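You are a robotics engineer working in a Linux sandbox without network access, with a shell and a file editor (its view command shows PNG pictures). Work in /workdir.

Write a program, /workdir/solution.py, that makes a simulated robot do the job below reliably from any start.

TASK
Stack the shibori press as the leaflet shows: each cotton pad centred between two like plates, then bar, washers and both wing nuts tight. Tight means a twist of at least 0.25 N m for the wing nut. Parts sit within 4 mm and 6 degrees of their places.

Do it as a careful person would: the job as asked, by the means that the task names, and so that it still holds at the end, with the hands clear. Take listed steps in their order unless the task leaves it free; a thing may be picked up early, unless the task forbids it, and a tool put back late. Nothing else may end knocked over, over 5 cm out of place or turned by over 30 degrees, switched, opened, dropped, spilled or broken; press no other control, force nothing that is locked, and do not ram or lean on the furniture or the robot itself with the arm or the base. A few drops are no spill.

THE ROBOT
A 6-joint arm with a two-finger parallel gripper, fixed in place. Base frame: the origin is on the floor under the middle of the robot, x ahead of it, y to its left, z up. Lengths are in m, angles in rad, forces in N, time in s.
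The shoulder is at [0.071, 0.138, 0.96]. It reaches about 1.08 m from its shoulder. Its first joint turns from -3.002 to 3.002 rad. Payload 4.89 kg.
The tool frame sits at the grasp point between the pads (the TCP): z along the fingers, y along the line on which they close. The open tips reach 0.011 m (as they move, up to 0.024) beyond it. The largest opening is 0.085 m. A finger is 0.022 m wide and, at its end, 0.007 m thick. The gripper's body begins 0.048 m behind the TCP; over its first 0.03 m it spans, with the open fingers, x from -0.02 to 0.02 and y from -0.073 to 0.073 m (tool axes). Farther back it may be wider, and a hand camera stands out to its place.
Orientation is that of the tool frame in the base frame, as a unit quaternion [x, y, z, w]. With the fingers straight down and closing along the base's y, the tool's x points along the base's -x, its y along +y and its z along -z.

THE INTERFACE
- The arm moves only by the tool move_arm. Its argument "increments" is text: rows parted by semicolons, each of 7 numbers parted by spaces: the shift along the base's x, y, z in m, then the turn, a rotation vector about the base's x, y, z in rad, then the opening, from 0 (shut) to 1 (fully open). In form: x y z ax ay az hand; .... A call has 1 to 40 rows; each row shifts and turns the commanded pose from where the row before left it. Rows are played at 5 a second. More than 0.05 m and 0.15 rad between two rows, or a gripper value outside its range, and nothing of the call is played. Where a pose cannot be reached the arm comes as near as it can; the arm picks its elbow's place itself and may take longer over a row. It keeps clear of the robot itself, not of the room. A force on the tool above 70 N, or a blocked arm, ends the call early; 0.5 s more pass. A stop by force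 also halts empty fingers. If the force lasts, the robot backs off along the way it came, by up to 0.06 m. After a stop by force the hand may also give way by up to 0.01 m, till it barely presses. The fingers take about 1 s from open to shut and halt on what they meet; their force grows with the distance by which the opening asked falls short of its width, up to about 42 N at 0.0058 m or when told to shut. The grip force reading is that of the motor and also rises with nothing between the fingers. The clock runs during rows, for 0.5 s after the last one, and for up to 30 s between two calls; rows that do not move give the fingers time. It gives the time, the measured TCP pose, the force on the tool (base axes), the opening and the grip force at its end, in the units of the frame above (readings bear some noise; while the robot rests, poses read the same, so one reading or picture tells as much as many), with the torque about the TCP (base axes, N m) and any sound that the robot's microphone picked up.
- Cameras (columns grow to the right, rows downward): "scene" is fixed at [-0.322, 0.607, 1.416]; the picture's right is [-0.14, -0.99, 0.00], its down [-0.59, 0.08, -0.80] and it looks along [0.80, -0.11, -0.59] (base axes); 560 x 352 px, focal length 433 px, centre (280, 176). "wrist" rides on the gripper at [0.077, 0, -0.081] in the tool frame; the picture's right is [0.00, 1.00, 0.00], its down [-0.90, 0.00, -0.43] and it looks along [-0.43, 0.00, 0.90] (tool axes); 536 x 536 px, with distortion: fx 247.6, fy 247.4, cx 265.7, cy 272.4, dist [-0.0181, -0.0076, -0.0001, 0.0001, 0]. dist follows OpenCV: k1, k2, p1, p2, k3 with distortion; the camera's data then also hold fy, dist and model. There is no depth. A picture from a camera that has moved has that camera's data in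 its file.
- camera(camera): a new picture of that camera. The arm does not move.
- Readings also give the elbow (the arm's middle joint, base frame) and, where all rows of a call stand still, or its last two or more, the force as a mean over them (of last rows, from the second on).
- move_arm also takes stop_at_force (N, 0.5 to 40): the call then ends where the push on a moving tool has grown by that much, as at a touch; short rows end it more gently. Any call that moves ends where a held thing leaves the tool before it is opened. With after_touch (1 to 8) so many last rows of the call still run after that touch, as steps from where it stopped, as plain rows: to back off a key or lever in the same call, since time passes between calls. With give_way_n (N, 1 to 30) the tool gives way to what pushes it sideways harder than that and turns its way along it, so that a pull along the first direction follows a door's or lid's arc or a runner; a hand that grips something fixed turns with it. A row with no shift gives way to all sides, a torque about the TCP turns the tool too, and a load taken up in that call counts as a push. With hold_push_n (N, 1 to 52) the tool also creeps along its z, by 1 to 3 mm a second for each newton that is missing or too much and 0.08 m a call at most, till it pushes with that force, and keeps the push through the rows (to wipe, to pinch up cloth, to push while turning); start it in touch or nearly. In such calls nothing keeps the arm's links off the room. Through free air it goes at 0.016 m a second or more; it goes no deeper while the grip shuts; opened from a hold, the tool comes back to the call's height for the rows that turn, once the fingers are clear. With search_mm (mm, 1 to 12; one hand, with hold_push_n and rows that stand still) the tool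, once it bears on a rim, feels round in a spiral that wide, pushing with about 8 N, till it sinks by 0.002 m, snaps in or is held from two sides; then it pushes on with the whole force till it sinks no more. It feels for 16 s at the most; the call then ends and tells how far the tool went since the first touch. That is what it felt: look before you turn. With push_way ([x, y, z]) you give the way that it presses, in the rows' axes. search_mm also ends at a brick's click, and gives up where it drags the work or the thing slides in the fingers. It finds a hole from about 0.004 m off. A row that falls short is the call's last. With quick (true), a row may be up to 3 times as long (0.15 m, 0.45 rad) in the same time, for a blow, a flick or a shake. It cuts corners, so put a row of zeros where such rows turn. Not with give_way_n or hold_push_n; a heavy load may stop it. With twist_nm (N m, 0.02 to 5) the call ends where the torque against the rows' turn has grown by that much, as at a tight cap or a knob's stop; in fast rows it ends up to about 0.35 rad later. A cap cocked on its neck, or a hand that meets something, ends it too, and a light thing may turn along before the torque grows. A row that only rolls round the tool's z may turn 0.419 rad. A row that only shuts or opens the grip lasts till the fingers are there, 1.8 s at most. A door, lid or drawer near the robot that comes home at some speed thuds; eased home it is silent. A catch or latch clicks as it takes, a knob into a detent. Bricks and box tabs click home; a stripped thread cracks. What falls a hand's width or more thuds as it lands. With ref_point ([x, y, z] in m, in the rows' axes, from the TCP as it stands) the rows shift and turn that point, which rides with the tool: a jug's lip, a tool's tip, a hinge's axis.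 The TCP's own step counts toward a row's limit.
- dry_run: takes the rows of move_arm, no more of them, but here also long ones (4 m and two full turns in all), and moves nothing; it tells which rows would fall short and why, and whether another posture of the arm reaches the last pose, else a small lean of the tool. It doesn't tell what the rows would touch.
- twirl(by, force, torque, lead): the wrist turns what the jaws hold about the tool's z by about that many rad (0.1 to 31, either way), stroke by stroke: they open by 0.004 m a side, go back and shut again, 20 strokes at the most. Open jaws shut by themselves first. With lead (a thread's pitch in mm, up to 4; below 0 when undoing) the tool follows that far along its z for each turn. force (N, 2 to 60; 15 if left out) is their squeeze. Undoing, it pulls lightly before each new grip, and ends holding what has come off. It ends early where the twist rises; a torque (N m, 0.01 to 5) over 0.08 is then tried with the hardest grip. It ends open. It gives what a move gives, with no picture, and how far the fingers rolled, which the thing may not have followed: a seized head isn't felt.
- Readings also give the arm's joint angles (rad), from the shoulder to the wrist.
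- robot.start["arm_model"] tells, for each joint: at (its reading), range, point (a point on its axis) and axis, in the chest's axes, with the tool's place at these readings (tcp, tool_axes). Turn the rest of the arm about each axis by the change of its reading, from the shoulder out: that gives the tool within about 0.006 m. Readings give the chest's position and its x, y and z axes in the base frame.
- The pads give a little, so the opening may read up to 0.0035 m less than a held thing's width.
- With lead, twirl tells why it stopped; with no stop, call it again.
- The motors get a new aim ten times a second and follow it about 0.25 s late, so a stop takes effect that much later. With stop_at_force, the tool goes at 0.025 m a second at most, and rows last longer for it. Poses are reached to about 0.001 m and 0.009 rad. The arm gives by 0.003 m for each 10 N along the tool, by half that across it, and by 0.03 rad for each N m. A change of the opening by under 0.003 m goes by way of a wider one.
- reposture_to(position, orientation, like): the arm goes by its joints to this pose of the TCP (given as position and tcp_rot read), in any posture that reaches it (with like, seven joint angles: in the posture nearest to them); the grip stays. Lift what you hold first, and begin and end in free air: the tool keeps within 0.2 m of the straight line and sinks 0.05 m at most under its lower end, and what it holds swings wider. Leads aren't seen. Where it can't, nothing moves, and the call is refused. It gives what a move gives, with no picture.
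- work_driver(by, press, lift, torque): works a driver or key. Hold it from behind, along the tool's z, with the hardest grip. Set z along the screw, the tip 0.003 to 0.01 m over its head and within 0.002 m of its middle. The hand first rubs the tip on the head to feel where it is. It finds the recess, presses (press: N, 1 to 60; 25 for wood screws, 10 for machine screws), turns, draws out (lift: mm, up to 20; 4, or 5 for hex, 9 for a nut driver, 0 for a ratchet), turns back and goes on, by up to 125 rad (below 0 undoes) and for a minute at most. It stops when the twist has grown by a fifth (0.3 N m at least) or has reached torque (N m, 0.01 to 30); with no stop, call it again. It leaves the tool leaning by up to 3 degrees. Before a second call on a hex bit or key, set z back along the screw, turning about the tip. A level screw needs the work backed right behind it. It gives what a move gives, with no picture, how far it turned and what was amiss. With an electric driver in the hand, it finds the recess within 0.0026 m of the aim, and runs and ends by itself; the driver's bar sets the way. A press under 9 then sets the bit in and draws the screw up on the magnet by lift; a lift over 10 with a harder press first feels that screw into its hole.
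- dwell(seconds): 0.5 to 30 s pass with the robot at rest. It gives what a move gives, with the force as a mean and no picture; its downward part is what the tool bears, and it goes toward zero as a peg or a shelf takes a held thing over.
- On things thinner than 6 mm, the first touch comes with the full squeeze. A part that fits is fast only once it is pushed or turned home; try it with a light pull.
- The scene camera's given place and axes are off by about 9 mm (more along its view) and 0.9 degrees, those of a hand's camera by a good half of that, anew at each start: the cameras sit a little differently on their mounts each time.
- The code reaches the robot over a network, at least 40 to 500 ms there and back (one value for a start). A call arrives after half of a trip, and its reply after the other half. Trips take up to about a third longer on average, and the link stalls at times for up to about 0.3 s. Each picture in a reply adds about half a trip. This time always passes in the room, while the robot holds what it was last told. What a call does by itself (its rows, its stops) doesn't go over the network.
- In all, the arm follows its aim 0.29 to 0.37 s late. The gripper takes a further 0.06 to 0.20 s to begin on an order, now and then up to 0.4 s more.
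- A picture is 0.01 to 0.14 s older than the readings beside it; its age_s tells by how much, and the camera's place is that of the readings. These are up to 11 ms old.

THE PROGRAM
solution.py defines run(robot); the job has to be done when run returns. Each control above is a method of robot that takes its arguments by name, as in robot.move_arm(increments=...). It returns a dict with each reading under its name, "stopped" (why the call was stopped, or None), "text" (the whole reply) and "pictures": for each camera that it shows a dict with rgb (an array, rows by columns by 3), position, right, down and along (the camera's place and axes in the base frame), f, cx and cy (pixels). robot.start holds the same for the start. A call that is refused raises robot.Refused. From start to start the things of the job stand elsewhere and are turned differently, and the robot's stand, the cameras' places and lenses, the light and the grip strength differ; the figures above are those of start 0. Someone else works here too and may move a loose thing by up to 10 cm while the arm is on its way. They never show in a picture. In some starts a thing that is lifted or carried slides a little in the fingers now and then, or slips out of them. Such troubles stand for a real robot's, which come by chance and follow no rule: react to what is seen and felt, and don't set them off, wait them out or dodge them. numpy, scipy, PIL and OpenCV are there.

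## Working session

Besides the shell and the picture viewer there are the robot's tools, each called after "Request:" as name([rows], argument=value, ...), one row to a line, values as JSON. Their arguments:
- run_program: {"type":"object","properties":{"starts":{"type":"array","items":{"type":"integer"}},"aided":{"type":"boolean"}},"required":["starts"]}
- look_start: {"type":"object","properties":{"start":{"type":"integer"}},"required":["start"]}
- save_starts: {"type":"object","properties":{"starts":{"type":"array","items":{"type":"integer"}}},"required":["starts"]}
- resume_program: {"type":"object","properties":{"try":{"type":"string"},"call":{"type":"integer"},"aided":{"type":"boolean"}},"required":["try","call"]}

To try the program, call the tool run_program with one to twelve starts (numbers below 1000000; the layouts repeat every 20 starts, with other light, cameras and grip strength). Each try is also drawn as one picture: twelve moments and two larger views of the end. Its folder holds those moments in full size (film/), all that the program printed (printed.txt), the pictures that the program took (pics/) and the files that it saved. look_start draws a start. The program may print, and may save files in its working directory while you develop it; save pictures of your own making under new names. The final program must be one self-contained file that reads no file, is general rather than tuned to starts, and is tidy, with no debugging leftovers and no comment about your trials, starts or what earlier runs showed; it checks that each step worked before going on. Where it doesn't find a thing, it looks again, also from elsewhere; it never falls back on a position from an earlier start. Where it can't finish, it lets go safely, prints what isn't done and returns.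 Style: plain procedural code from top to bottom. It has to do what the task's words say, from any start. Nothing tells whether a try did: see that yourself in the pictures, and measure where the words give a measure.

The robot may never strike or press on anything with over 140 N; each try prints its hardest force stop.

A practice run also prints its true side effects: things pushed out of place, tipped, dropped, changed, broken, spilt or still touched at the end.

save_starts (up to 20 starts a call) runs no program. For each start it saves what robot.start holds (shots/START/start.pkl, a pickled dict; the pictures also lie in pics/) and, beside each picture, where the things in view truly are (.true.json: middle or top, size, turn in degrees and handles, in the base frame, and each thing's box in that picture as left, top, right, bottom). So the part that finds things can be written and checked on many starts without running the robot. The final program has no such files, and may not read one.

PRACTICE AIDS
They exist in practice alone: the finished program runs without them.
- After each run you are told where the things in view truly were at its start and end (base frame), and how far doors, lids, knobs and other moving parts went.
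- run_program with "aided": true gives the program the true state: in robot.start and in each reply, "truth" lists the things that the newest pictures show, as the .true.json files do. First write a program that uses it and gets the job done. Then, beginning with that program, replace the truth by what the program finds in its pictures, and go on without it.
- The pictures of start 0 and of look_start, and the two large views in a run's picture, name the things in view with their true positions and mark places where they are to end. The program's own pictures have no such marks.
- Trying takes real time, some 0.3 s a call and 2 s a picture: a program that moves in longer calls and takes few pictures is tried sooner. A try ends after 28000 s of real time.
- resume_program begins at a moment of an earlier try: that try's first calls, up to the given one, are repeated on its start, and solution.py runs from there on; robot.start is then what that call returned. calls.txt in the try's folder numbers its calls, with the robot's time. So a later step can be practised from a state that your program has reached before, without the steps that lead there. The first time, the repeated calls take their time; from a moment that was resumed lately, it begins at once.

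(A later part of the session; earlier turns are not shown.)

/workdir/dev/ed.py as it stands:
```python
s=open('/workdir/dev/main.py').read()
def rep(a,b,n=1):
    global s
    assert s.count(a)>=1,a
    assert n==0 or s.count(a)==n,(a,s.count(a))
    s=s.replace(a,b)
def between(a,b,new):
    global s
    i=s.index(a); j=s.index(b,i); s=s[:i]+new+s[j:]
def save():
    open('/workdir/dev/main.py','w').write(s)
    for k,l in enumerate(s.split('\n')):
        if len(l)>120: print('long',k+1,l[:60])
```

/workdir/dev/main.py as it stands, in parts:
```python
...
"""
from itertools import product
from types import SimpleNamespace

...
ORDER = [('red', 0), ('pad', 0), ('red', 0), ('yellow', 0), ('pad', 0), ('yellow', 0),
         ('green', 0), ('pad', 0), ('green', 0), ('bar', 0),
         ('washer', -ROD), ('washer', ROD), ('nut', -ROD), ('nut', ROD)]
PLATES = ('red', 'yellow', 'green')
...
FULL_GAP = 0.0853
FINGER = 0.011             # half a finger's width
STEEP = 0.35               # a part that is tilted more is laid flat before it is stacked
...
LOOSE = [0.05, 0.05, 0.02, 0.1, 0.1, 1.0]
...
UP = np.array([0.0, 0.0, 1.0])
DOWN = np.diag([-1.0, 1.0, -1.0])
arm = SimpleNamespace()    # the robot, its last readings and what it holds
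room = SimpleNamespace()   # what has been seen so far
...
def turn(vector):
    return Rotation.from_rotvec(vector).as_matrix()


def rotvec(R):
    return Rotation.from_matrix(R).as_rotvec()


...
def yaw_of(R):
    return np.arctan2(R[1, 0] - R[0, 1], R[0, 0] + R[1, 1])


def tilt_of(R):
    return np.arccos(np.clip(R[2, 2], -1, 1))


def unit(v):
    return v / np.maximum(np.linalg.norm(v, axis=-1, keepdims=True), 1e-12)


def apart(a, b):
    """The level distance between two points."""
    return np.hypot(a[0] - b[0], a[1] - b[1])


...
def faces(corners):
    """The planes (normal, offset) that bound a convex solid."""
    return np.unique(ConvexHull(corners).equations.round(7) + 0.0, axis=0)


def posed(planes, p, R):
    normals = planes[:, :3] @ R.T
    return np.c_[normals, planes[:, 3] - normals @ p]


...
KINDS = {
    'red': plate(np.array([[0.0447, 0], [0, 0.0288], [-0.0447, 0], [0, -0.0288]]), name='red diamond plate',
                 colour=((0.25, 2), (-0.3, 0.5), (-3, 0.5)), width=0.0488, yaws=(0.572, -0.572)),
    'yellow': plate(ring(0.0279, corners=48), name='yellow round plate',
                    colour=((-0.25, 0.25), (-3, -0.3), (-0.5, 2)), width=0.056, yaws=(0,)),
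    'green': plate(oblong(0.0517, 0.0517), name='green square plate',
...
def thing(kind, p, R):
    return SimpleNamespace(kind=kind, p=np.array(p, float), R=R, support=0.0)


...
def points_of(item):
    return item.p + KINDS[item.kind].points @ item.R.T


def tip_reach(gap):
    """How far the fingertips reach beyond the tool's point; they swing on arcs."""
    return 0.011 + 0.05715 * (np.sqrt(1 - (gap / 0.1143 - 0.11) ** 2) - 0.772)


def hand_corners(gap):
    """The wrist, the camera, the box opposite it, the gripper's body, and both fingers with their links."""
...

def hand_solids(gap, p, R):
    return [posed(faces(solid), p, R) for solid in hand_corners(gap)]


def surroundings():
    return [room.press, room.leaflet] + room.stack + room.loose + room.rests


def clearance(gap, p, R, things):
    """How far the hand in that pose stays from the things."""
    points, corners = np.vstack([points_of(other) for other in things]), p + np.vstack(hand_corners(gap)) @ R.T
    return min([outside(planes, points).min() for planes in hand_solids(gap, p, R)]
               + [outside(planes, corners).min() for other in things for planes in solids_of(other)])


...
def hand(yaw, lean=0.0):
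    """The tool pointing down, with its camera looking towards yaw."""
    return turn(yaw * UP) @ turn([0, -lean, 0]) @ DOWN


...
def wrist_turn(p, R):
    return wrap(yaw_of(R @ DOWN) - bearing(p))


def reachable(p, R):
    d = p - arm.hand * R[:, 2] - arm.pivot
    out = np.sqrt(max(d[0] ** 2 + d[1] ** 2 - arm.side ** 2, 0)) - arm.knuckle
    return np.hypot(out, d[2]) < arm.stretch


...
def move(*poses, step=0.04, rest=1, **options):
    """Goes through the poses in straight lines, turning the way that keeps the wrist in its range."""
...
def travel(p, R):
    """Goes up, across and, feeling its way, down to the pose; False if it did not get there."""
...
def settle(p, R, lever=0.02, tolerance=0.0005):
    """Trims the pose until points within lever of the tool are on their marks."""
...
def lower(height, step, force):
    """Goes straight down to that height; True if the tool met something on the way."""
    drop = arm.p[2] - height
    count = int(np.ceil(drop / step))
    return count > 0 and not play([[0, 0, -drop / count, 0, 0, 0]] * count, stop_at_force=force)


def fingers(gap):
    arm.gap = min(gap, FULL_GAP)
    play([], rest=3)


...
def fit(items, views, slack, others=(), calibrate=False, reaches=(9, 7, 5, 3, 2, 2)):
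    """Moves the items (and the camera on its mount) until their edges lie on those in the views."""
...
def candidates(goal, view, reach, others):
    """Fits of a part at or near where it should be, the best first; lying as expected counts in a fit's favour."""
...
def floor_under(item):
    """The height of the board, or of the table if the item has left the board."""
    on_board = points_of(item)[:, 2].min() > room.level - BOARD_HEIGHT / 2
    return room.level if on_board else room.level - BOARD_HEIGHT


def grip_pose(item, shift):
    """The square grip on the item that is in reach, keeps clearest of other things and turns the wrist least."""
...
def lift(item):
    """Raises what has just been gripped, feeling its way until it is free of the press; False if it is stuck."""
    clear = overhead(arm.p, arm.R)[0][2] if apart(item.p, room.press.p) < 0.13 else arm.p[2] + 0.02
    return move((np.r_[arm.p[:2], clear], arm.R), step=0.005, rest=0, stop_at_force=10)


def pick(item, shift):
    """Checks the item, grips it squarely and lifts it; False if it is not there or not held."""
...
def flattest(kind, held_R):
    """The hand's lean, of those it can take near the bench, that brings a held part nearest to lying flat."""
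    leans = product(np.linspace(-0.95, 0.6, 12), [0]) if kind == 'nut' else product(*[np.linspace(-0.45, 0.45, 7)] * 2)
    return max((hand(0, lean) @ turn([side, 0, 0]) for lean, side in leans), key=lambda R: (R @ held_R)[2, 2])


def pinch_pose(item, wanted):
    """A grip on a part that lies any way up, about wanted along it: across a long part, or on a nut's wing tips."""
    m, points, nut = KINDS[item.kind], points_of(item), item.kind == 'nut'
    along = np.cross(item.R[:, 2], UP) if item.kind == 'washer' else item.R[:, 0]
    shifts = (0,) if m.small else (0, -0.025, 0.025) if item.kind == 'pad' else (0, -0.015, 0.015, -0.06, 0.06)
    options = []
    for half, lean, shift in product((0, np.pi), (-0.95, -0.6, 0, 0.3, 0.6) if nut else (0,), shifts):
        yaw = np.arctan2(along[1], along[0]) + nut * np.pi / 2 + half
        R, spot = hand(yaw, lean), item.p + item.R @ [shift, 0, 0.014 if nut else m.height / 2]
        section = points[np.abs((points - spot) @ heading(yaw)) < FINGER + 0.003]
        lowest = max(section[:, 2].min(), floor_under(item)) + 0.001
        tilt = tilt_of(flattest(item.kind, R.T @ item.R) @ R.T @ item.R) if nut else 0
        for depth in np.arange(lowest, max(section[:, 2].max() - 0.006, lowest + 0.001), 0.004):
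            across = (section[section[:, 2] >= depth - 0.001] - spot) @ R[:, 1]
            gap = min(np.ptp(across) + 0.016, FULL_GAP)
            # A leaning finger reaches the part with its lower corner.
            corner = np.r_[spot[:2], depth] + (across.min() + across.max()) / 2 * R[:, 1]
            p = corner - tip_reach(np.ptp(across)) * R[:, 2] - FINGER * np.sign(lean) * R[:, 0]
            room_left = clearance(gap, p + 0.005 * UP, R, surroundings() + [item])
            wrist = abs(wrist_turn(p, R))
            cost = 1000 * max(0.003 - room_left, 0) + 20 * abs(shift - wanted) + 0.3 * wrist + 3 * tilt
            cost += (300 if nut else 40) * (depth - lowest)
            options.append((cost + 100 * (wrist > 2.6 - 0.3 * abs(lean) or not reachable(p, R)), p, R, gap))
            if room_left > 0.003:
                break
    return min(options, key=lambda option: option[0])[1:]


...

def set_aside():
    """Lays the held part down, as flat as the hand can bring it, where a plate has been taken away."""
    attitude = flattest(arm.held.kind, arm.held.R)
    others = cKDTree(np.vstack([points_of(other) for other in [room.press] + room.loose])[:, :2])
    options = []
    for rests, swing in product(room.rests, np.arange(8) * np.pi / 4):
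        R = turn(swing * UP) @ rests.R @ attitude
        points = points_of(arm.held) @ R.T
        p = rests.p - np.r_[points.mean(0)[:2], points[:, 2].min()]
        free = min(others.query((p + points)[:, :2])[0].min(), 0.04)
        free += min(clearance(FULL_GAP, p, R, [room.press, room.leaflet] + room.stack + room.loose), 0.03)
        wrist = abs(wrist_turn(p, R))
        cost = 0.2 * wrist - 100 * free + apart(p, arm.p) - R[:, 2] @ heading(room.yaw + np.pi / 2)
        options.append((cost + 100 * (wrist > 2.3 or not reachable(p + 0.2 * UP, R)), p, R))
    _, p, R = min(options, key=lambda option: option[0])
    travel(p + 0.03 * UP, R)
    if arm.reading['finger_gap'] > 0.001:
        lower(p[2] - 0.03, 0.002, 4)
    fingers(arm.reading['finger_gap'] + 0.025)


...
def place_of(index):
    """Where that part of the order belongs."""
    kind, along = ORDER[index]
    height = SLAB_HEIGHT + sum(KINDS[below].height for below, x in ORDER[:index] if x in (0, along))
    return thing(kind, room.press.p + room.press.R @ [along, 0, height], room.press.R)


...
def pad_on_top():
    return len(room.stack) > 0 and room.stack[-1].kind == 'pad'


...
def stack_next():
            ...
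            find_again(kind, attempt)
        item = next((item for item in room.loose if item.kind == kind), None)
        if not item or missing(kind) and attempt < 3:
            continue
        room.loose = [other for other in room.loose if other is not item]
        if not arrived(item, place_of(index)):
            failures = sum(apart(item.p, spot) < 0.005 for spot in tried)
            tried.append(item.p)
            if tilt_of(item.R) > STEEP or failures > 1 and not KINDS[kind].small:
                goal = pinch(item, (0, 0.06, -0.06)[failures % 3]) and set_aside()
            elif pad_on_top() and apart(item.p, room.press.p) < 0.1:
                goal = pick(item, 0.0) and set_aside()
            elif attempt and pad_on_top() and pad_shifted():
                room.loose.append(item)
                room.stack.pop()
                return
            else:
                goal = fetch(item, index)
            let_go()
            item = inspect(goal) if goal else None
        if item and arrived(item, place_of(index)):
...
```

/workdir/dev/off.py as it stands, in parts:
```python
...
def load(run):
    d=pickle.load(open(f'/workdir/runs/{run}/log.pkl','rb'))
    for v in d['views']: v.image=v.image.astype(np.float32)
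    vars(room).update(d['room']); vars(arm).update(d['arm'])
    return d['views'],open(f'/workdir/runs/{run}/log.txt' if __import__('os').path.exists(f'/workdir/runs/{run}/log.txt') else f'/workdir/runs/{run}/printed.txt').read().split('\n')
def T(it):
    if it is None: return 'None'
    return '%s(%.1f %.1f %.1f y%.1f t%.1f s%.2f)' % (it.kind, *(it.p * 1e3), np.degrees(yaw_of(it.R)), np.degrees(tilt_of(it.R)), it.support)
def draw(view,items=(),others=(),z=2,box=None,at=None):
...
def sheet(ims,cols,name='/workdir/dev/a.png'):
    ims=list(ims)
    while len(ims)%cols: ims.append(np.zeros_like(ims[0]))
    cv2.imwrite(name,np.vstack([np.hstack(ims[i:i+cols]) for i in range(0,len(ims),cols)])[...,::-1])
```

```bash
cd /workdir && grep -v '   pic\|settle\|conf' runs/019_start28/log.txt | cut -c1-200 | head -70
```

```text
 705.3 pick nut(317.3 712.5 748.6 y-45.4 t0.0 s0.00) p[318.1 712.9 801.4] F[-0.2 -0.9  0.4] M[0.0, 0.01, 0.03] gap38.2  [ 0.6 -0.  32.6] rot[  0.   0. -90.]
 712.6 DROPPED 12 f0.70 [454.4 542.5 950.7]
 712.6 PLACE FAILED 12 p[454.4 542.5 950.7] F[0.  0.6 0.1] M[0.01, 0.02, 0.0] gap0.0  z-goal 41.0
 731.4   lumps nut [(566, array([487.1, 509.3, 760.4]))]
 731.4   EXAMINE nut [453.  542.6 953.8] 1 nut(496.9 506.9 756.5 y-119.0 t93.0 s0.58) []
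 731.4   pinch_pose nut(496.9 506.9 756.5 y-119.0 t93.0 s0.58) [471.5 516.9 779.7] [ 80.1 -14.1 -58.2] gap 42.8
 772.4 PINCH False p[468.3 517.  781.9] F[-0.2 -0.3  0.1] M[0.03, -0.01, 0.0] gap0.0 stopped in row 3: the held thing left the tool; the commande
 794.8   lumps nut [(662, array([479.7, 501.7, 761.6]))]
 794.8   EXAMINE nut [442.3 520.5 953.1] 5 nut(489.9 500.1 757.8 y-109.1 t96.0 s0.61) []
 794.8   pinch_pose nut(489.9 500.1 757.8 y-109.1 t96.0 s0.61) [472.6 503.6 774.7] [ 55.5 -10.6 -82.5] gap 54.1
 833.8 PINCH False p[467.6 513.6 788. ] F[-5.7 20.8 16.9] M[0.5, 0.06, 0.07] gap0.0 
 855.1   lumps nut [(438, array([472.3, 494.1, 758.9]))]
 855.1   EXAMINE nut [454.1 505.6 952.6] 9 nut(481.4 492.0 756.8 y-118.1 t93.9 s0.60) []
 855.1   pinch_pose nut(481.4 492.0 756.8 y-118.1 t93.9 s0.60) [463.9 494.7 774. ] [ 56.   -7.6 -82.5] gap 53.1
 891.7 PINCH False p[453.3 495.8 789.3] F[-0.6  0.6 -0.2] M[-0.01, -0.02, 0.01] gap0.0 
 912.4   lumps nut [(335, array([473.1, 489.7, 757.2]))]
 912.4   EXAMINE nut [436.5 498.3 952.2] 13 nut(481.5 491.8 756.6 y-117.6 t93.6 s0.61) []
 912.4   pinch_pose nut(481.5 491.8 756.6 y-117.6 t93.6 s0.61) [464.  494.5 774. ] [ 55.9  -7.7 -82.5] gap 53.2
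 949.4 PINCH False p[453.  495.8 790. ] F[ 0.1 -0.8 -0.1] M[-0.03, 0.01, -0.03] gap0.0 
 970.1   lumps nut [(415, array([473.4, 492.9, 758.6]))]
 970.1   EXAMINE nut [434.9 497.7 953.9] 17 nut(481.6 491.7 756.6 y-116.7 t94.1 s0.58) []
 970.1   pinch_pose nut(481.6 491.7 756.6 y-116.7 t94.1 s0.58) [456.  501.1 779.7] [ 80.5 -12.  -58.2] gap 42.9
1008.3 PINCH False p[451.7 501.9 784.7] F[-1.1  2.1  5.1] M[-0.01, -0.03, 0.03] gap0.0 
1032.3   lumps nut [(435, array([460.4, 487.1, 757.5]))]
1032.3   EXAMINE nut [427.6 505.9 954.3] 21 nut(467.8 485.8 760.5 y-104.8 t120.9 s0.68) []
1032.3   pinch_pose nut(467.8 485.8 760.5 y-104.8 t120.9 s0.68) [444.5 492.3 779.6] [ 78.3 -21.9 -58.2] gap 51.4
1080.9 PINCH False p[442.4 492.7 781.2] F[-0.3  0.5  0.1] M[-0.02, 0.01, -0.02] gap0.0 
1103.3   lumps nut [(415, array([461. , 486.5, 757.1]))]
1103.3   EXAMINE nut [418.  497.5 953. ] 25 nut(468.6 485.4 760.5 y-106.3 t120.8 s0.70) []
1103.3   pinch_pose nut(468.6 485.4 760.5 y-106.3 t120.8 s0.70) [445.2 491.8 779.6] [ 78.5 -21.4 -58.2] gap 51.4
1151.0 PINCH False p[442.7 493.1 781.2] F[ 0.4 -0.4  0.1] M[0.0, 0.02, -0.01] gap0.0 
1172.2   lumps nut [(404, array([462. , 487.7, 757. ]))]
1172.2   EXAMINE nut [420.5 498.9 951.8] 29 nut(469.2 486.1 760.5 y-105.5 t120.8 s0.65) []
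1172.2   pinch_pose nut(469.2 486.1 760.5 y-105.5 t120.8 s0.65) [445.9 492.7 779.8] [ 78.3 -22.  -58.2] gap 51.4
1221.4 PINCH False p[443.4 493.6 781.6] F[-0.2 -0.5  0.4] M[0.04, 0.02, 0.0] gap0.0 
1244.6   lumps nut [(444, array([466.7, 488.2, 758.9]))]
1244.6   EXAMINE nut [418.6 499.7 952.3] 33 nut(476.1 488.1 756.9 y-83.4 t93.7 s0.62) []
1244.6   pinch_pose nut(476.1 488.1 756.9 y-83.4 t93.7 s0.62) [466.  489.8 778.2] [ 29.   -5.8 -95.5] gap 53.4
1292.3 PINCH False p[465.6 494.1 788.2] F[-3.8  6.9 10.9] M[0.06, 0.01, 0.04] gap0.1 
1313.5   lumps nut [(404, array([467.9, 487.3, 757.9]))]
1313.5   EXAMINE nut [457.7 491.8 953. ] 37 nut(476.7 487.5 757.0 y-81.7 t93.5 s0.62) []
1313.5   pinch_pose nut(476.7 487.5 757.0 y-81.7 t93.5 s0.62) [459.2 490.1 778.4] [ 55.7  -9.2 -82.5] gap 53.4
1358.6 PINCH False p[456.5 490.4 781.1] F[-1.   3.   0.2] M[0.03, 0.02, 0.06] gap0.0 
1379.8   lumps nut [(442, array([478.3, 500.4, 759. ]))]
1379.8   EXAMINE nut [440.4 492.4 952.8] 41 nut(487.4 501.6 757.1 y-66.3 t94.9 s0.61) []
1379.8   pinch_pose nut(487.4 501.6 757.1 y-66.3 t94.9 s0.61) [469.9 499.5 774.3] [ 56.2   5.8 -82.5] gap 53.5
1414.7 PINCH False p[456.5 498.  793.1] F[ 0.3 -0.2  0.2] M[-0.02, -0.02, 0.0] gap0.2 
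1434.7   lumps nut [(415, array([478.1, 499.4, 759.4]))]
1434.7   EXAMINE nut [440.7 496.7 953.3] 45 nut(487.6 501.5 756.5 y-66.4 t93.5 s0.63) []
1434.7 ERROR the wing nut could not be put in its place
```

```bash
cd /workdir/dev && cat > t14.py <<'E'
from off import *
import glob,os
for f in sorted(glob.glob('/workdir/runs/014_*/log.pkl')):
    run=f.split('/')[-2]
    V,L=load(run); del V
    stock=[l for l in L if 'STOCK' in l][0]
    items=[thing(k,np.array([a,b,c],float)/1e3,turn(np.radians(float(y))*UP)) for k,a,b,c,y in re.findall(r'(\w+)\((\S+) (\S+) (\S+) y(\S+)',stock)]
    room.rests=[thing('rests',[*i.p[:2],room.level],i.R) for i in items if i.kind in PLATES]; room.leaflet=thing('leaflet',room.centre,turn(room.yaw*UP))
    items.sort(key=lambda i: apart(i.p,room.press.p)); room.loose=items; room.stack=[]; out=[]
    arm.p=np.array([0,0,2.])
    for i,(k,_) in enumerate(ORDER):
        it=[x for x in room.loose if x.kind==k]
        if not it: break
        it=it[0]; room.loose=[x for x in room.loose if x is not it]
        p,R,g=grip_pose(it,0.02 if i==1 else 0)
        out.append(clearance(g,p+0.005*UP,R,surroundings())*1e3); room.stack.append(place_of(i))
    print(run,np.array(out))
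E
python3 t14.py
```

```text
014_start20 [16.8  6.8 16.8 34.5 19.3 38.5 38.4 36.6 38.4 65.9 26.4 44.1 19.  43.8]
014_start22 [16.8 19.2 16.8 38.4 19.2 34.4 38.5 36.7 38.5 28.1 33.7 42.7 44.  43.7]
014_start23 [16.8 19.1 16.8 38.5 18.9 34.4 38.1 37.  38.5 34.5 31.2 43.7 20.  44.1]
014_start24 [16.8 19.1 16.8 38.5 19.1 34.5 38.2 37.2 38.4 41.4 33.6 44.  43.9 43.7]
014_start25 [16.8 19.1 16.8 38.4 19.  34.4 38.4 37.  38.4 50.4 32.9 42.7  9.7 43.6]
014_start26 [16.8 19.3 16.8 34.5 36.8 38.4 37.9 36.8 38.4 39.6 35.3 42.9 43.8 44.1]
014_start27 [16.8 19.3 16.8 34.6 31.4 38.4 38.4 36.2 38.4 49.7 29.8 42.9 44.9 44.5]
014_start28 [16.8 19.2 16.8 34.4 37.  38.5 31.8 37.6 38.4 -4.7 44.  43.4 24.6 52.3]
014_start29 [16.8 19.3 16.8 38.4 36.8 34.4 38.4 37.2 38.4 -4.6 31.5 47.8 44.  43.8]
014_start30 [16.8 19.1 16.8 34.5 19.2 38.4 38.3 36.3 38.5 50.7 32.9 42.1 29.4 47.2]
014_start31 [16.8 19.5 16.8 38.4 19.5 34.7 38.5 36.3 38.5 10.5 35.  43.  33.9 44.1]
```

```bash
cd /workdir/dev && cat > e1.py <<'E'
from ed import *
between("def pinch_pose(","def set_aside(",'''def spots_on(item):
    """Points along the item's middle at which the hand may take it, each with a cost for being off its centre."""
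    m = KINDS[item.kind]
    if m.small:
        return [(item.p + height * item.R[:, 2], 0) for height in ((0.006, 0.014) if item.kind == 'nut' else (0.0015,))]
    shifts = (0, 0.015, 0.03) if item.kind == 'pad' else (0, 0.015, 0.04, 0.055, 0.07)
    return [(item.p + item.R @ [side * x, 0, m.height / 2], 20 * x) for x in shifts for side in (-1, 1) if x or side > 0]


def clearest(options, things, unrest):
    """Of the options (cost, gap, p, R) the cheapest that is clear of the things, or None; unrest varies the choice."""
    chance = np.random.default_rng(unrest)
    costs = [cost + 0.3 * abs(wrist_turn(p, R)) + 0.3 * unrest * chance.random() for cost, _, p, R in options]
    best, least = None, np.inf
    for k in np.argsort(costs):
        _, gap, p, R = options[k]
        if costs[k] < least and abs(wrist_turn(p, R)) < 2.6 - 0.3 * tilt_of(R @ DOWN) and reachable(p, R):
            room_left = clearance(gap, p, R, things)
            cost = costs[k] + 300 * max(0.004 - room_left, 0)
            if room_left > 0 and cost < least:
                best, least = (gap, p, R), cost
    return best


def pinches(item):
    """The grips (cost, gap, p, R) on a part that lies any way up; a nut is best taken so that it can be righted."""
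    points, small = points_of(item), KINDS[item.kind].small
    along = np.cross(item.R[:, 2], UP) if item.kind == 'washer' else item.R[:, 0]
    swings = np.arange(16) * np.pi / 8 if small else (0, np.pi)
    options = []
    for swing, lean in product(swings, (0, -0.3, 0.3, -0.6, 0.6, -0.95)[:6 if small else 3]):
        R = hand(np.arctan2(along[1], along[0]) + swing, lean)
        tilt = tilt_of(flattest(item.kind, R.T @ item.R) @ R.T @ item.R)
        for (spot, cost), aside, rise in product(spots_on(item), (0, -0.007, 0.007)[:3 if small else 1], range(5)):
            line = spot + aside * R[:, 0]
            section = points[np.abs((points - line) @ R[:, 0]) < FINGER]
            height = max(section[:, 2].min(), floor_under(item)) + 0.001 + 0.003 * rise + FINGER * abs(R[2, 0])
            tip = line + R[:, 2] * (height - line[2]) / R[2, 2]
            between = (section - tip) @ R
            between = between[between[:, 2] < 0]
            if len(between) < 6:
                continue
            low, high = between[:, 1].min(), between[:, 1].max()
            touches = [between[np.abs(between[:, 1] - y) < 0.0015].mean(0) for y in (low, high)]
            bite = min(-touch[2] for touch in touches)
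            skew = np.linalg.norm((touches[1] - touches[0])[::2]) / max(high - low, 0.003)
            if bite > 0.001 and high - low < FULL_GAP - 0.012:
                p = tip + (low + high) / 2 * R[:, 1] - tip_reach(high - low) * R[:, 2]
                cost += 4 * skew + 500 * max(0.005 - bite, 0) + 0.1 * rise + 3 * tilt + 0.5 * abs(lean)
                options.append((cost, min(high - low + 0.016, FULL_GAP), p, R))
    return options


def drag(item, unrest):
    """Presses the shut fingertips on a part that lies too near the press to be gripped, and draws it away."""
    points, options = points_of(item), []
    for (spot, cost), swing, lean in product(spots_on(item), np.arange(8) * np.pi / 4, (0, -0.3, 0.3, -0.6, 0.6)):
        R = hand(yaw_of(room.press.R) + swing, lean)
        top = points[np.linalg.norm((points - spot)[:, :2], axis=1) < 0.03, 2].max()
        p = np.r_[spot[:2], top] - tip_reach(0) * R[:, 2] - FINGER * np.sign(lean) * R[:, 0]
        options.append((cost + abs(lean), 0, p, R))
    choice = clearest(options, surroundings(), unrest)
    if choice:
        arm.gap, p, R = choice
        if travel(p + 0.015 * UP, R) and lower(p[2] - 0.025, 0.002, 4):
            offset = (item.p - room.press.p) @ room.press.R
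            away = unit(room.press.R @ [np.sign(offset[0]) * (abs(offset[0]) > 0.09), np.sign(offset[1]), 0])
            move((arm.p + 0.045 * away, arm.R), step=0.004, stop_at_force=12)
        move((arm.p + 0.02 * UP, arm.R), step=0.005)


def shift_aside(item, unrest):
    """Takes a part that lies badly to a free spot, or at least draws it out to where it can be gripped."""
    choice = clearest(pinches(item), surroundings() + [item], unrest)
    if not choice:
        return drag(item, unrest)
    arm.gap, p, R = choice
    if travel(p - 0.05 * R[:, 2], R):
        move((p - 0.008 * R[:, 2], R), step=0.005, stop_at_force=6)
        settle(p - 0.008 * R[:, 2], R, tolerance=0.0008)
        move((p, R), step=0.003, stop_at_force=6)
    if np.linalg.norm(arm.p - p) < 0.006:
        fingers(0)
        arm.held = thing(item.kind, arm.R.T @ (item.p - arm.p), arm.R.T @ item.R)
        if arm.reading['finger_gap'] > 0.001 and lift(item) and arm.reading['finger_gap'] > 0.001:
            set_aside()


def lies_badly(item):
    """Whether the item is too steep, or too hemmed in, for a square grip."""
    p, R, gap = grip_pose(item, 0.0)
    return tilt_of(item.R) > STEEP or clearance(gap, p + 0.005 * UP, R, surroundings()) < -0.007


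''')
between("            if tilt_of(item.R) > STEEP or failures > 1","            elif attempt and pad_on_top()",'''            goal = None
            if lies_badly(item) or failures > 1 and not KINDS[kind].small:
                shift_aside(item, min(attempt, 5))
            elif pad_on_top() and apart(item.p, room.press.p) < 0.1:
                if pick(item, 0.0):
                    set_aside()
''')
rep("def hand_solids(gap, p, R):\n    return [posed(faces(solid), p, R) for solid in hand_corners(gap)]",
    "@lru_cache\ndef hand_faces(gap):\n    return [faces(solid) for solid in hand_corners(gap)]\n\n\ndef hand_solids(gap, p, R):\n    return [posed(planes, p, R) for planes in hand_faces(round(gap, 3))]")
rep("from itertools import product\n","from functools import lru_cache\nfrom itertools import product\n")
save()
E
python3 e1.py
cat > t15.py <<'E'
from off import *
import time
V,L=load('019_start28')
room.loose=[]; full=room.stack[:12]
P=room.press
def lying(kind,x,y,z,yaw,roll):
    R=P.R@turn(yaw*UP)@turn([roll,0,0]); it=thing(kind,P.p+P.R@[x,y,0],R); it.p[2]+=room.level+z-points_of(it)[:,2].min(); return it
def show(it):
    t=time.time(); o=pinches(it); c=clearest(o,surroundings()+[it],0)
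    if c:
        g,p,R=c; H=R.T@it.R
        print(T(it),len(o),'gap %.0f'%(g*1e3),'loc',R.T@(it.p-p)*1e3,'z',R[:,2]*100,'y in part',it.R.T@R[:,1]*100,'tilt after %.0f'%np.degrees(tilt_of(flattest(it.kind,H)@H)),'%.1fs'%(time.time()-t))
    else: print(T(it),len(o),'NONE','%.1fs'%(time.time()-t))
for a in((-0.2,0,0,0,1.57),(-0.2,0,0,1.57,1.57),(-0.2,0,0,-1.57,2.11),(-0.2,0,0,3.14,2.11),(-0.2,0,0,0,2.11),(-0.122,0,0,0.3,1.57),(-0.11,0,0,1.57,-1.57),(-0.122,0,0,1.57,1.57),(0,0.068,0,0,-1.57),(0,-0.075,0,0.7,1.57),(0.03,-0.045,0.0214,0,1.57)):
    show(lying('nut',*a))
for n in (0,3,8):
  room.stack=full[:n]; print(n)
  for k,*a in(('red',0,-0.086,0,0,0),('red',0,0.086,0,0,0),('green',0.02,-0.1,0,0.3,0),('green',0,-0.04,0.0214,0,1.5),('green',0,-0.065,0,0,0.6),('pad',0,-0.085,0,0,0),('pad',0,-0.04,0.0214,0,1.57)):
    it=lying(k,*a); print(lies_badly(it),end=' '); show(it)
E
python3 t15.py
```

```text
long 1001     return [(item.p + item.R @ [side * x, 0, m.height / 2], 
nut(423.6 568.9 756.0 y-47.9 t90.0 s0.00) 1395 gap 54 loc [-4.5 -0.  24.8] z [ 41.9  37.8 -82.5] y in part [-100.    0.   -0.] tilt after 1 0.4s
nut(423.6 568.9 756.0 y42.0 t90.0 s0.00) 1395 gap 50 loc [ 1.  -0.  16.1] z [   0.    0. -100.] y in part [-100.    0.   -0.] tilt after 36 0.6s
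nut(423.6 568.9 760.1 y-137.9 t120.9 s0.00) 954 gap 50 loc [ 1.   0.  17.1] z [ 37.9 -41.9 -82.5] y in part [-100.   -0.   -0.] tilt after 32 0.3s
nut(423.6 568.9 760.1 y132.0 t120.9 s0.00) 954 gap 51 loc [-1.5 -0.  20.5] z [-60.5 -54.4 -58.2] y in part [100.   0.   0.] tilt after 32 0.3s
nut(423.6 568.9 760.1 y-47.9 t120.9 s0.00) 954 gap 54 loc [-7.  -0.  21.6] z [ 41.9  37.8 -82.5] y in part [-100.   -0.   -0.] tilt after 32 0.4s
nut(475.9 511.0 756.0 y-30.7 t90.0 s0.00) 1395 gap 28 loc [-15.2   0.2  33.5] z [ 54.7  13.9 -82.5] y in part [-70.7   0.1 -70.7] tilt after 45 2.0s
nut(483.9 502.1 756.0 y42.0 t90.0 s0.00) 1395 gap 54 loc [-4.5 -0.  24.8] z [ 37.8 -41.9 -82.5] y in part [100.   0.   0.] tilt after 1 0.4s
nut(475.9 511.0 756.0 y42.0 t90.0 s0.00) 1395 gap 48 loc [-1.3 -0.  19.7] z [ 19.8 -21.9 -95.5] y in part [100.   0.  -0.] tilt after 73 3.1s
nut(608.1 466.1 756.0 y-47.9 t90.0 s0.00) 1395 gap 54 loc [ 4.9 -0.  25.1] z [-41.9 -37.8 -82.5] y in part [-100.    0.    0.] tilt after 21 0.3s
nut(502.0 370.2 756.0 y-7.8 t90.0 s0.00) 1395 gap 54 loc [-20.4   0.   25.1] z [  4.   29.3 -95.5] y in part [-100.    0.   -0.] tilt after 18 0.6s
nut(544.4 368.1 777.4 y-47.9 t90.0 s0.00) 1395 gap 54 loc [-4.5  0.  24.8] z [ 41.9  37.8 -82.5] y in part [-100.    0.   -0.] tilt after 1 0.3s
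0
True red(493.8 362.9 747.7 y-47.9 t0.0 s0.00) 96 gap 38 loc [40.  -0.  28.2] z [   0.    0. -100.] y in part [  0. 100.   0.] tilt after 0 0.3s
True red(621.5 478.1 747.7 y-47.9 t0.0 s0.00) 96 gap 38 loc [40.  -0.  28.2] z [   0.    0. -100.] y in part [  0. 100.   0.] tilt after 0 0.3s
False green(496.9 338.6 747.7 y-30.7 t0.0 s0.00) 108 gap 68 loc [-15.   0.  22.] z [   0.    0. -100.] y in part [  0. 100.   0.] tilt after 0 0.1s
True green(528.0 393.7 795.2 y-47.9 t85.9 s0.00) 266 gap 24 loc [-0.   2.4  5.2] z [   0.    0. -100.] y in part [  0.    7.1 -99.7] tilt after 60 0.1s
True green(509.4 376.9 762.3 y-47.9 t34.4 s0.00) 210 NONE 0.8s
True pad(494.6 363.5 748.1 y-47.9 t0.0 s0.00) 120 NONE 0.4s
True pad(528.0 393.7 797.1 y-47.9 t90.0 s0.00) 150 gap 30 loc [0.  6.8 3.4] z [   0.    0. -100.] y in part [   0.     0.1 -100. ] tilt after 64 0.0s
3
True red(493.8 362.9 747.7 y-47.9 t0.0 s0.00) 96 gap 38 loc [40.  -0.  28.2] z [   0.    0. -100.] y in part [  0. 100.   0.] tilt after 0 0.4s
True red(621.5 478.1 747.7 y-47.9 t0.0 s0.00) 96 gap 38 loc [40.  -0.  28.2] z [   0.    0. -100.] y in part [  0. 100.   0.] tilt after 0 0.4s
False green(496.9 338.6 747.7 y-30.7 t0.0 s0.00) 108 gap 68 loc [-15.   0.  22.] z [   0.    0. -100.] y in part [  0. 100.   0.] tilt after 0 0.1s
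True green(528.0 393.7 795.2 y-47.9 t85.9 s0.00) 266 gap 24 loc [40.   3.4 26.2] z [   0.    0. -100.] y in part [  0.    7.1 -99.7] tilt after 60 0.4s
True green(509.4 376.9 762.3 y-47.9 t34.4 s0.00) 210 NONE 0.9s
True pad(494.6 363.5 748.1 y-47.9 t0.0 s0.00) 120 NONE 0.5s
True pad(528.0 393.7 797.1 y-47.9 t90.0 s0.00) 150 NONE 0.6s
8
True red(493.8 362.9 747.7 y-47.9 t0.0 s0.00) 96 gap 38 loc [51.4 -0.  47.7] z [-19.8  21.9 -95.5] y in part [  0. 100.   0.] tilt after 0 0.6s
True red(621.5 478.1 747.7 y-47.9 t0.0 s0.00) 96 NONE 0.6s
False green(496.9 338.6 747.7 y-30.7 t0.0 s0.00) 108 gap 38 loc [-55.    0.   25.2] z [   0.    0. -100.] y in part [  0. 100.   0.] tilt after 0 0.1s
True green(528.0 393.7 795.2 y-47.9 t85.9 s0.00) 266 NONE 1.6s
True green(509.4 376.9 762.3 y-47.9 t34.4 s0.00) 210 NONE 1.3s
True pad(494.6 363.5 748.1 y-47.9 t0.0 s0.00) 120 NONE 0.7s
True pad(528.0 393.7 797.1 y-47.9 t90.0 s0.00) 150 NONE 0.9s
```

```bash
cd /workdir/dev && cat > e1.py <<'E'
from ed import *
rep("""    shifts = (0, 0.015, 0.03) if item.kind == 'pad' else (0, 0.015, 0.04, 0.055, 0.07)
    return [(item.p + item.R @ [side * x, 0, m.height / 2], 20 * x) for x in shifts for side in (-1, 1) if x or side > 0]
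""","""    shifts = (0, -0.015, 0.015, -0.03, 0.03, -0.042, 0.042, -0.056, 0.056, -0.07, 0.07)
    return [(item.p + item.R @ [x, 0, m.height / 2], 20 * abs(x)) for x in shifts[:5 if item.kind == 'pad' else None]]
""")
rep("bite = min(-touch[2] for touch in touches)","bite = min(min(-z, FINGER - abs(x)) for x, _, z in touches)")
rep("if bite > 0.001 and","if bite > 0.002 and")
save()
E
python3 e1.py; python3 t15.py | cut -c1-170; grep -n -B2 -A9 'pick pad' ../runs/014_start28/log.txt | grep -v settle | cut -c1-170 | head -50
```

```text
nut(423.6 568.9 756.0 y-47.9 t90.0 s0.00) 598 gap 54 loc [-4.9  0.  25.1] z [ 41.9  37.8 -82.5] y in part [-100.    0.   -0.] tilt after 1 0.2s
nut(423.6 568.9 756.0 y42.0 t90.0 s0.00) 598 gap 54 loc [-7.   0.  15.7] z [   0.    0. -100.] y in part [-100.    0.   -0.] tilt after 36 0.4s
nut(423.6 568.9 760.1 y-137.9 t120.9 s0.00) 239 gap 54 loc [-7.  -0.  21.6] z [ 37.9 -41.9 -82.5] y in part [-100.   -0.   -0.] tilt after 32 0.2s
nut(423.6 568.9 760.1 y132.0 t120.9 s0.00) 239 gap 54 loc [ 7.   0.  21.6] z [-42.  -37.8 -82.5] y in part [100.   0.   0.] tilt after 52 0.2s
nut(423.6 568.9 760.1 y-47.9 t120.9 s0.00) 239 gap 54 loc [-7.  -0.  21.6] z [ 41.9  37.8 -82.5] y in part [-100.   -0.   -0.] tilt after 32 0.2s
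nut(475.9 511.0 756.0 y-30.7 t90.0 s0.00) 598 gap 28 loc [-15.2   0.2  33.5] z [ 54.7  13.9 -82.5] y in part [-70.7   0.1 -70.7] tilt after 45 0.8s
nut(483.9 502.1 756.0 y42.0 t90.0 s0.00) 598 gap 54 loc [ 3.5  0.  30.9] z [ 54.5 -60.4 -58.2] y in part [-100.    0.    0.] tilt after 1 0.3s
nut(475.9 511.0 756.0 y42.0 t90.0 s0.00) 598 NONE 3.2s
nut(608.1 466.1 756.0 y-47.9 t90.0 s0.00) 598 gap 54 loc [ 4.9 -0.  25.1] z [-41.9 -37.8 -82.5] y in part [-100.    0.    0.] tilt after 21 0.3s
nut(502.0 370.2 756.0 y-7.8 t90.0 s0.00) 598 gap 54 loc [-20.4   0.   25.1] z [  4.   29.3 -95.5] y in part [-100.    0.   -0.] tilt after 18 0.4s
nut(544.4 368.1 777.4 y-47.9 t90.0 s0.00) 598 gap 54 loc [-4.9  0.  25.1] z [ 41.9  37.8 -82.5] y in part [-100.    0.   -0.] tilt after 1 0.3s
0
True red(493.8 362.9 747.7 y-47.9 t0.0 s0.00) 80 gap 38 loc [42.   0.  28.2] z [   0.    0. -100.] y in part [  0. 100.   0.] tilt after 0 0.3s
True red(621.5 478.1 747.7 y-47.9 t0.0 s0.00) 80 gap 38 loc [42.   0.  28.2] z [   0.    0. -100.] y in part [  0. 100.   0.] tilt after 0 0.3s
False green(496.9 338.6 747.7 y-30.7 t0.0 s0.00) 92 gap 68 loc [-30.  -0.  22.] z [   0.    0. -100.] y in part [  0. 100.   0.] tilt after 0 0.1s
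True green(528.0 393.7 795.2 y-47.9 t85.9 s0.00) 294 gap 24 loc [-0.   2.4  5.2] z [   0.    0. -100.] y in part [  0.    7.1 -99.7] tilt after 60 0.1s
True green(509.4 376.9 762.3 y-47.9 t34.4 s0.00) 154 NONE 0.6s
True pad(494.6 363.5 748.1 y-47.9 t0.0 s0.00) 108 NONE 0.4s
True pad(528.0 393.7 797.1 y-47.9 t90.0 s0.00) 150 gap 30 loc [0.  6.8 3.4] z [   0.    0. -100.] y in part [   0.     0.1 -100. ] tilt after 64 0.0s
3
True red(493.8 362.9 747.7 y-47.9 t0.0 s0.00) 80 gap 38 loc [42.   0.  28.2] z [   0.    0. -100.] y in part [  0. 100.   0.] tilt after 0 0.4s
True red(621.5 478.1 747.7 y-47.9 t0.0 s0.00) 80 gap 38 loc [42.   0.  28.2] z [   0.    0. -100.] y in part [  0. 100.   0.] tilt after 0 0.4s
False green(496.9 338.6 747.7 y-30.7 t0.0 s0.00) 92 gap 68 loc [-30.  -0.  22.] z [   0.    0. -100.] y in part [  0. 100.   0.] tilt after 0 0.1s
True green(528.0 393.7 795.2 y-47.9 t85.9 s0.00) 294 gap 25 loc [-40.2   2.9  17.3] z [-19.8  21.9 -95.5] y in part [  0.    7.1 -99.7] tilt after 60 0.5s
True green(509.4 376.9 762.3 y-47.9 t34.4 s0.00) 154 NONE 0.7s
True pad(494.6 363.5 748.1 y-47.9 t0.0 s0.00) 108 NONE 0.5s
True pad(528.0 393.7 797.1 y-47.9 t90.0 s0.00) 150 NONE 0.6s
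8
True red(493.8 362.9 747.7 y-47.9 t0.0 s0.00) 80 NONE 0.5s
True red(621.5 478.1 747.7 y-47.9 t0.0 s0.00) 80 NONE 0.5s
False green(496.9 338.6 747.7 y-30.7 t0.0 s0.00) 92 gap 68 loc [-30.  -0.  22.] z [   0.    0. -100.] y in part [  0. 100.   0.] tilt after 0 0.1s
True green(528.0 393.7 795.2 y-47.9 t85.9 s0.00) 294 NONE 1.8s
True green(509.4 376.9 762.3 y-47.9 t34.4 s0.00) 154 NONE 0.9s
True pad(494.6 363.5 748.1 y-47.9 t0.0 s0.00) 108 NONE 0.4s
True pad(528.0 393.7 797.1 y-47.9 t90.0 s0.00) 150 NONE 0.6s
37: 170.4 pick pad(814.8 174.4 748.9 y44.9 t0.2 s0.78) p[801.3 161.  790.3] F[-0.1 -0.3 -0.1] M[-0.02, -0.04, 0.02] gap55.7  [-19.8   0.   22.7] rot[ 0.  0. -0.]
38- 176.8    pic 17
39- 176.8   held [-19.9   2.9  23.4] rot[4.3 1.2 2.6] s0.61
41- 191.8    lower True p[544.7 436.  806. ] F[0.2 0.6 2.2] M[-0.03, -0.06, -0.02] gap55.7 stopped in row 3: the force on the tool changed by as much a
42- 193.0    lower True p[544.3 435.6 806.4] F[-0.4  0.   1.6] M[-0.04, -0.04, 0.01] gap55.7 stopped in row 3: the force on the tool changed by as much a
43- 194.2    lower True p[543.6 435.8 806.4] F[ 0.2 -0.1  2.1] M[-0.04, -0.13, -0.01] gap55.7 stopped in row 3: the force on the tool changed by as much a
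44- 198.2    pic 18
45- 198.2   held [-19.6   0.3  26. ] rot[ 0.3  2.3 -0.3] s0.74
--
86: 339.5 pick pad(732.1 91.8 748.6 y45.2 t0.6 s0.76) p[732.4  92.2 789.9] F[-1.   0.9  0. ] M[0.02, -0.02, -0.02] gap55.8  [ 0.9  0.  21.9] rot[ 0.  0. -0.]
87- 346.1    pic 27
88- 346.1   held [ 1.6  0.7 21.9] rot[ 0.  -0.1  0.4] s0.71
90- 354.5    lower False p[559.2 419.  829.8] F[-1.4  0.3  4.3] M[-0.07, -0.01, -0.03] gap55.8 
91- 354.5 place 4 p[559.2 419.  829.8] F[-1.4  0.3  4.3] M[-0.07, -0.01, -0.03] gap55.8  z-goal -0.2
92- 362.3    pic 28
93- 362.3    conf pad(558.9 420.8 808.1 y-47.9 t0.0 s0.83) True
94- 362.3 inspect 4 pad(558.9 420.8 808.1 y-47.9 t0.0 s0.83) (array([ 0.6,  1.1, -0. ]), True)
95- 376.4    pic 29
--
129: 481.5 pick pad(898.5 258.2 749.2 y44.9 t0.6 s0.75) p[899.2 258.5 790.3] F[-0.3  0.  -0.6] M[0.01, 0.0, -0.02] gap56.0  [ 0.6  0.  21.2] rot[0. 0. 0.]
130- 488.1    pic 36
131- 488.1   held [ 0.8  0.4 21.2] rot[-0.2 -0.2  0.2] s0.76
133- 497.6    lower False p[558.  419.2 858.8] F[-0.3 -0.4  3.7] M[-0.1, -0.01, -0.02] gap56.0 
134- 497.6 place 7 p[558.  419.2 858.8] F[-0.3 -0.4  3.7] M[-0.1, -0.01, -0.02] gap56.0  z-goal -0.5
135- 504.6    pic 37
136- 504.6    conf pad(558.0 421.1 838.1 y-48.1 t0.0 s0.82) True
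137- 504.6 inspect 7 pad(558.0 421.1 838.1 y-48.1 t0.0 s0.82) (array([-0.2,  0.6,  0. ]), True)
138- 518.6    pic 38
```

```bash
cd /workdir/dev && cat > t16.py <<'E'
from off import *
V,L=load('014_start28')
C=np.array([[0,1,0],[-0.9,0,-0.43],[-0.43,0,0.9]]).T
import json
ims=[]
for k in (17,18):
    v=V[k]
    import glob
    j=json.load(open('/workdir/start0/pics/000_wrist.json')); A0=np.array([j[x] for x in('right','down','along')]).T
    R=v.axes@(DOWN.T@A0).T; p=v.eye-R@arm.eye
    exp=thing('pad',p+R@np.array([-0.0198,0,0.0227]),R@DOWN); v.held=None
    print('found',[T(x) for x in candidates(exp,v,0.02,[])])
    piv=p+R[:,2]*0.015
    best=[]
    for a in(-0.3,-0.15,0,0.15,0.3):
        Q=turn(a*R[:,1]); g=thing('pad',piv+Q@(exp.p-piv),Q@exp.R); fit([g],[v],LOOSE,[])
        print(a,T(g),R.T@(g.p-p)*1e3,np.degrees(rotvec(DOWN@R.T@g.R))); best.append(g)
    ims.append(draw(v,[max(best,key=lambda g:g.support)],z=2,box=(600,600)))
sheet(ims,2)
E
python3 t16.py
```

```text
found ['pad(560.2 422.3 919.5 y-45.0 t4.5 s0.61)', 'pad(561.9 448.3 916.8 y45.2 t7.2 s0.27)', 'pad(552.3 392.3 918.4 y19.1 t0.0 s0.10)']
-0.3 pad(558.1 419.5 930.8 y-49.6 t24.2 s0.43) [-20.5  -0.2  10.3] [ -0.4 -23.9  -1.6]
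-0.15 pad(561.0 423.0 922.6 y-43.4 t9.5 s0.56) [-19.7   4.3  18.5] [ 8.8 -3.8  4.6]
0 pad(560.2 422.3 919.5 y-45.0 t4.5 s0.61) [-19.7   3.2  21.6] [4.7 0.4 3. ]
0.15 pad(556.9 421.3 911.6 y-48.2 t9.1 s0.67) [-18.2   0.2  29.5] [-0.5  9.4 -0.1]
0.3 pad(557.4 420.8 911.5 y-48.3 t9.5 s0.68) [-18.8   0.2  29.6] [-0.5  9.8 -0.2]
found ['pad(558.0 418.6 919.9 y-49.4 t4.5 s0.76)', 'pad(553.4 393.3 920.3 y45.1 t0.0 s0.32)', 'pad(583.2 422.5 920.3 y44.2 t0.0 s0.31)']
-0.3 pad(557.0 419.9 930.1 y-50.5 t23.5 s0.48) [-19.3   0.8  12.8] [  0.1 -21.9  -0.7]
-0.15 pad(557.9 418.6 919.8 y-49.4 t4.8 s0.60) [-20.7   1.4  23.1] [ 0.6 -2.   1.1]
0 pad(558.0 418.6 919.9 y-49.4 t4.5 s0.61) [-20.7   1.5  23. ] [ 0.9 -1.9  1.1]
0.15 pad(556.5 418.4 916.8 y-51.0 t4.2 s0.74) [-19.8   0.5  26.2] [ 0.1  2.3 -0.3]
0.3 pad(557.5 416.6 918.1 y-50.7 t9.7 s0.37) [-21.9  -0.   25. ] [-3.9  6.6  0.2]
```

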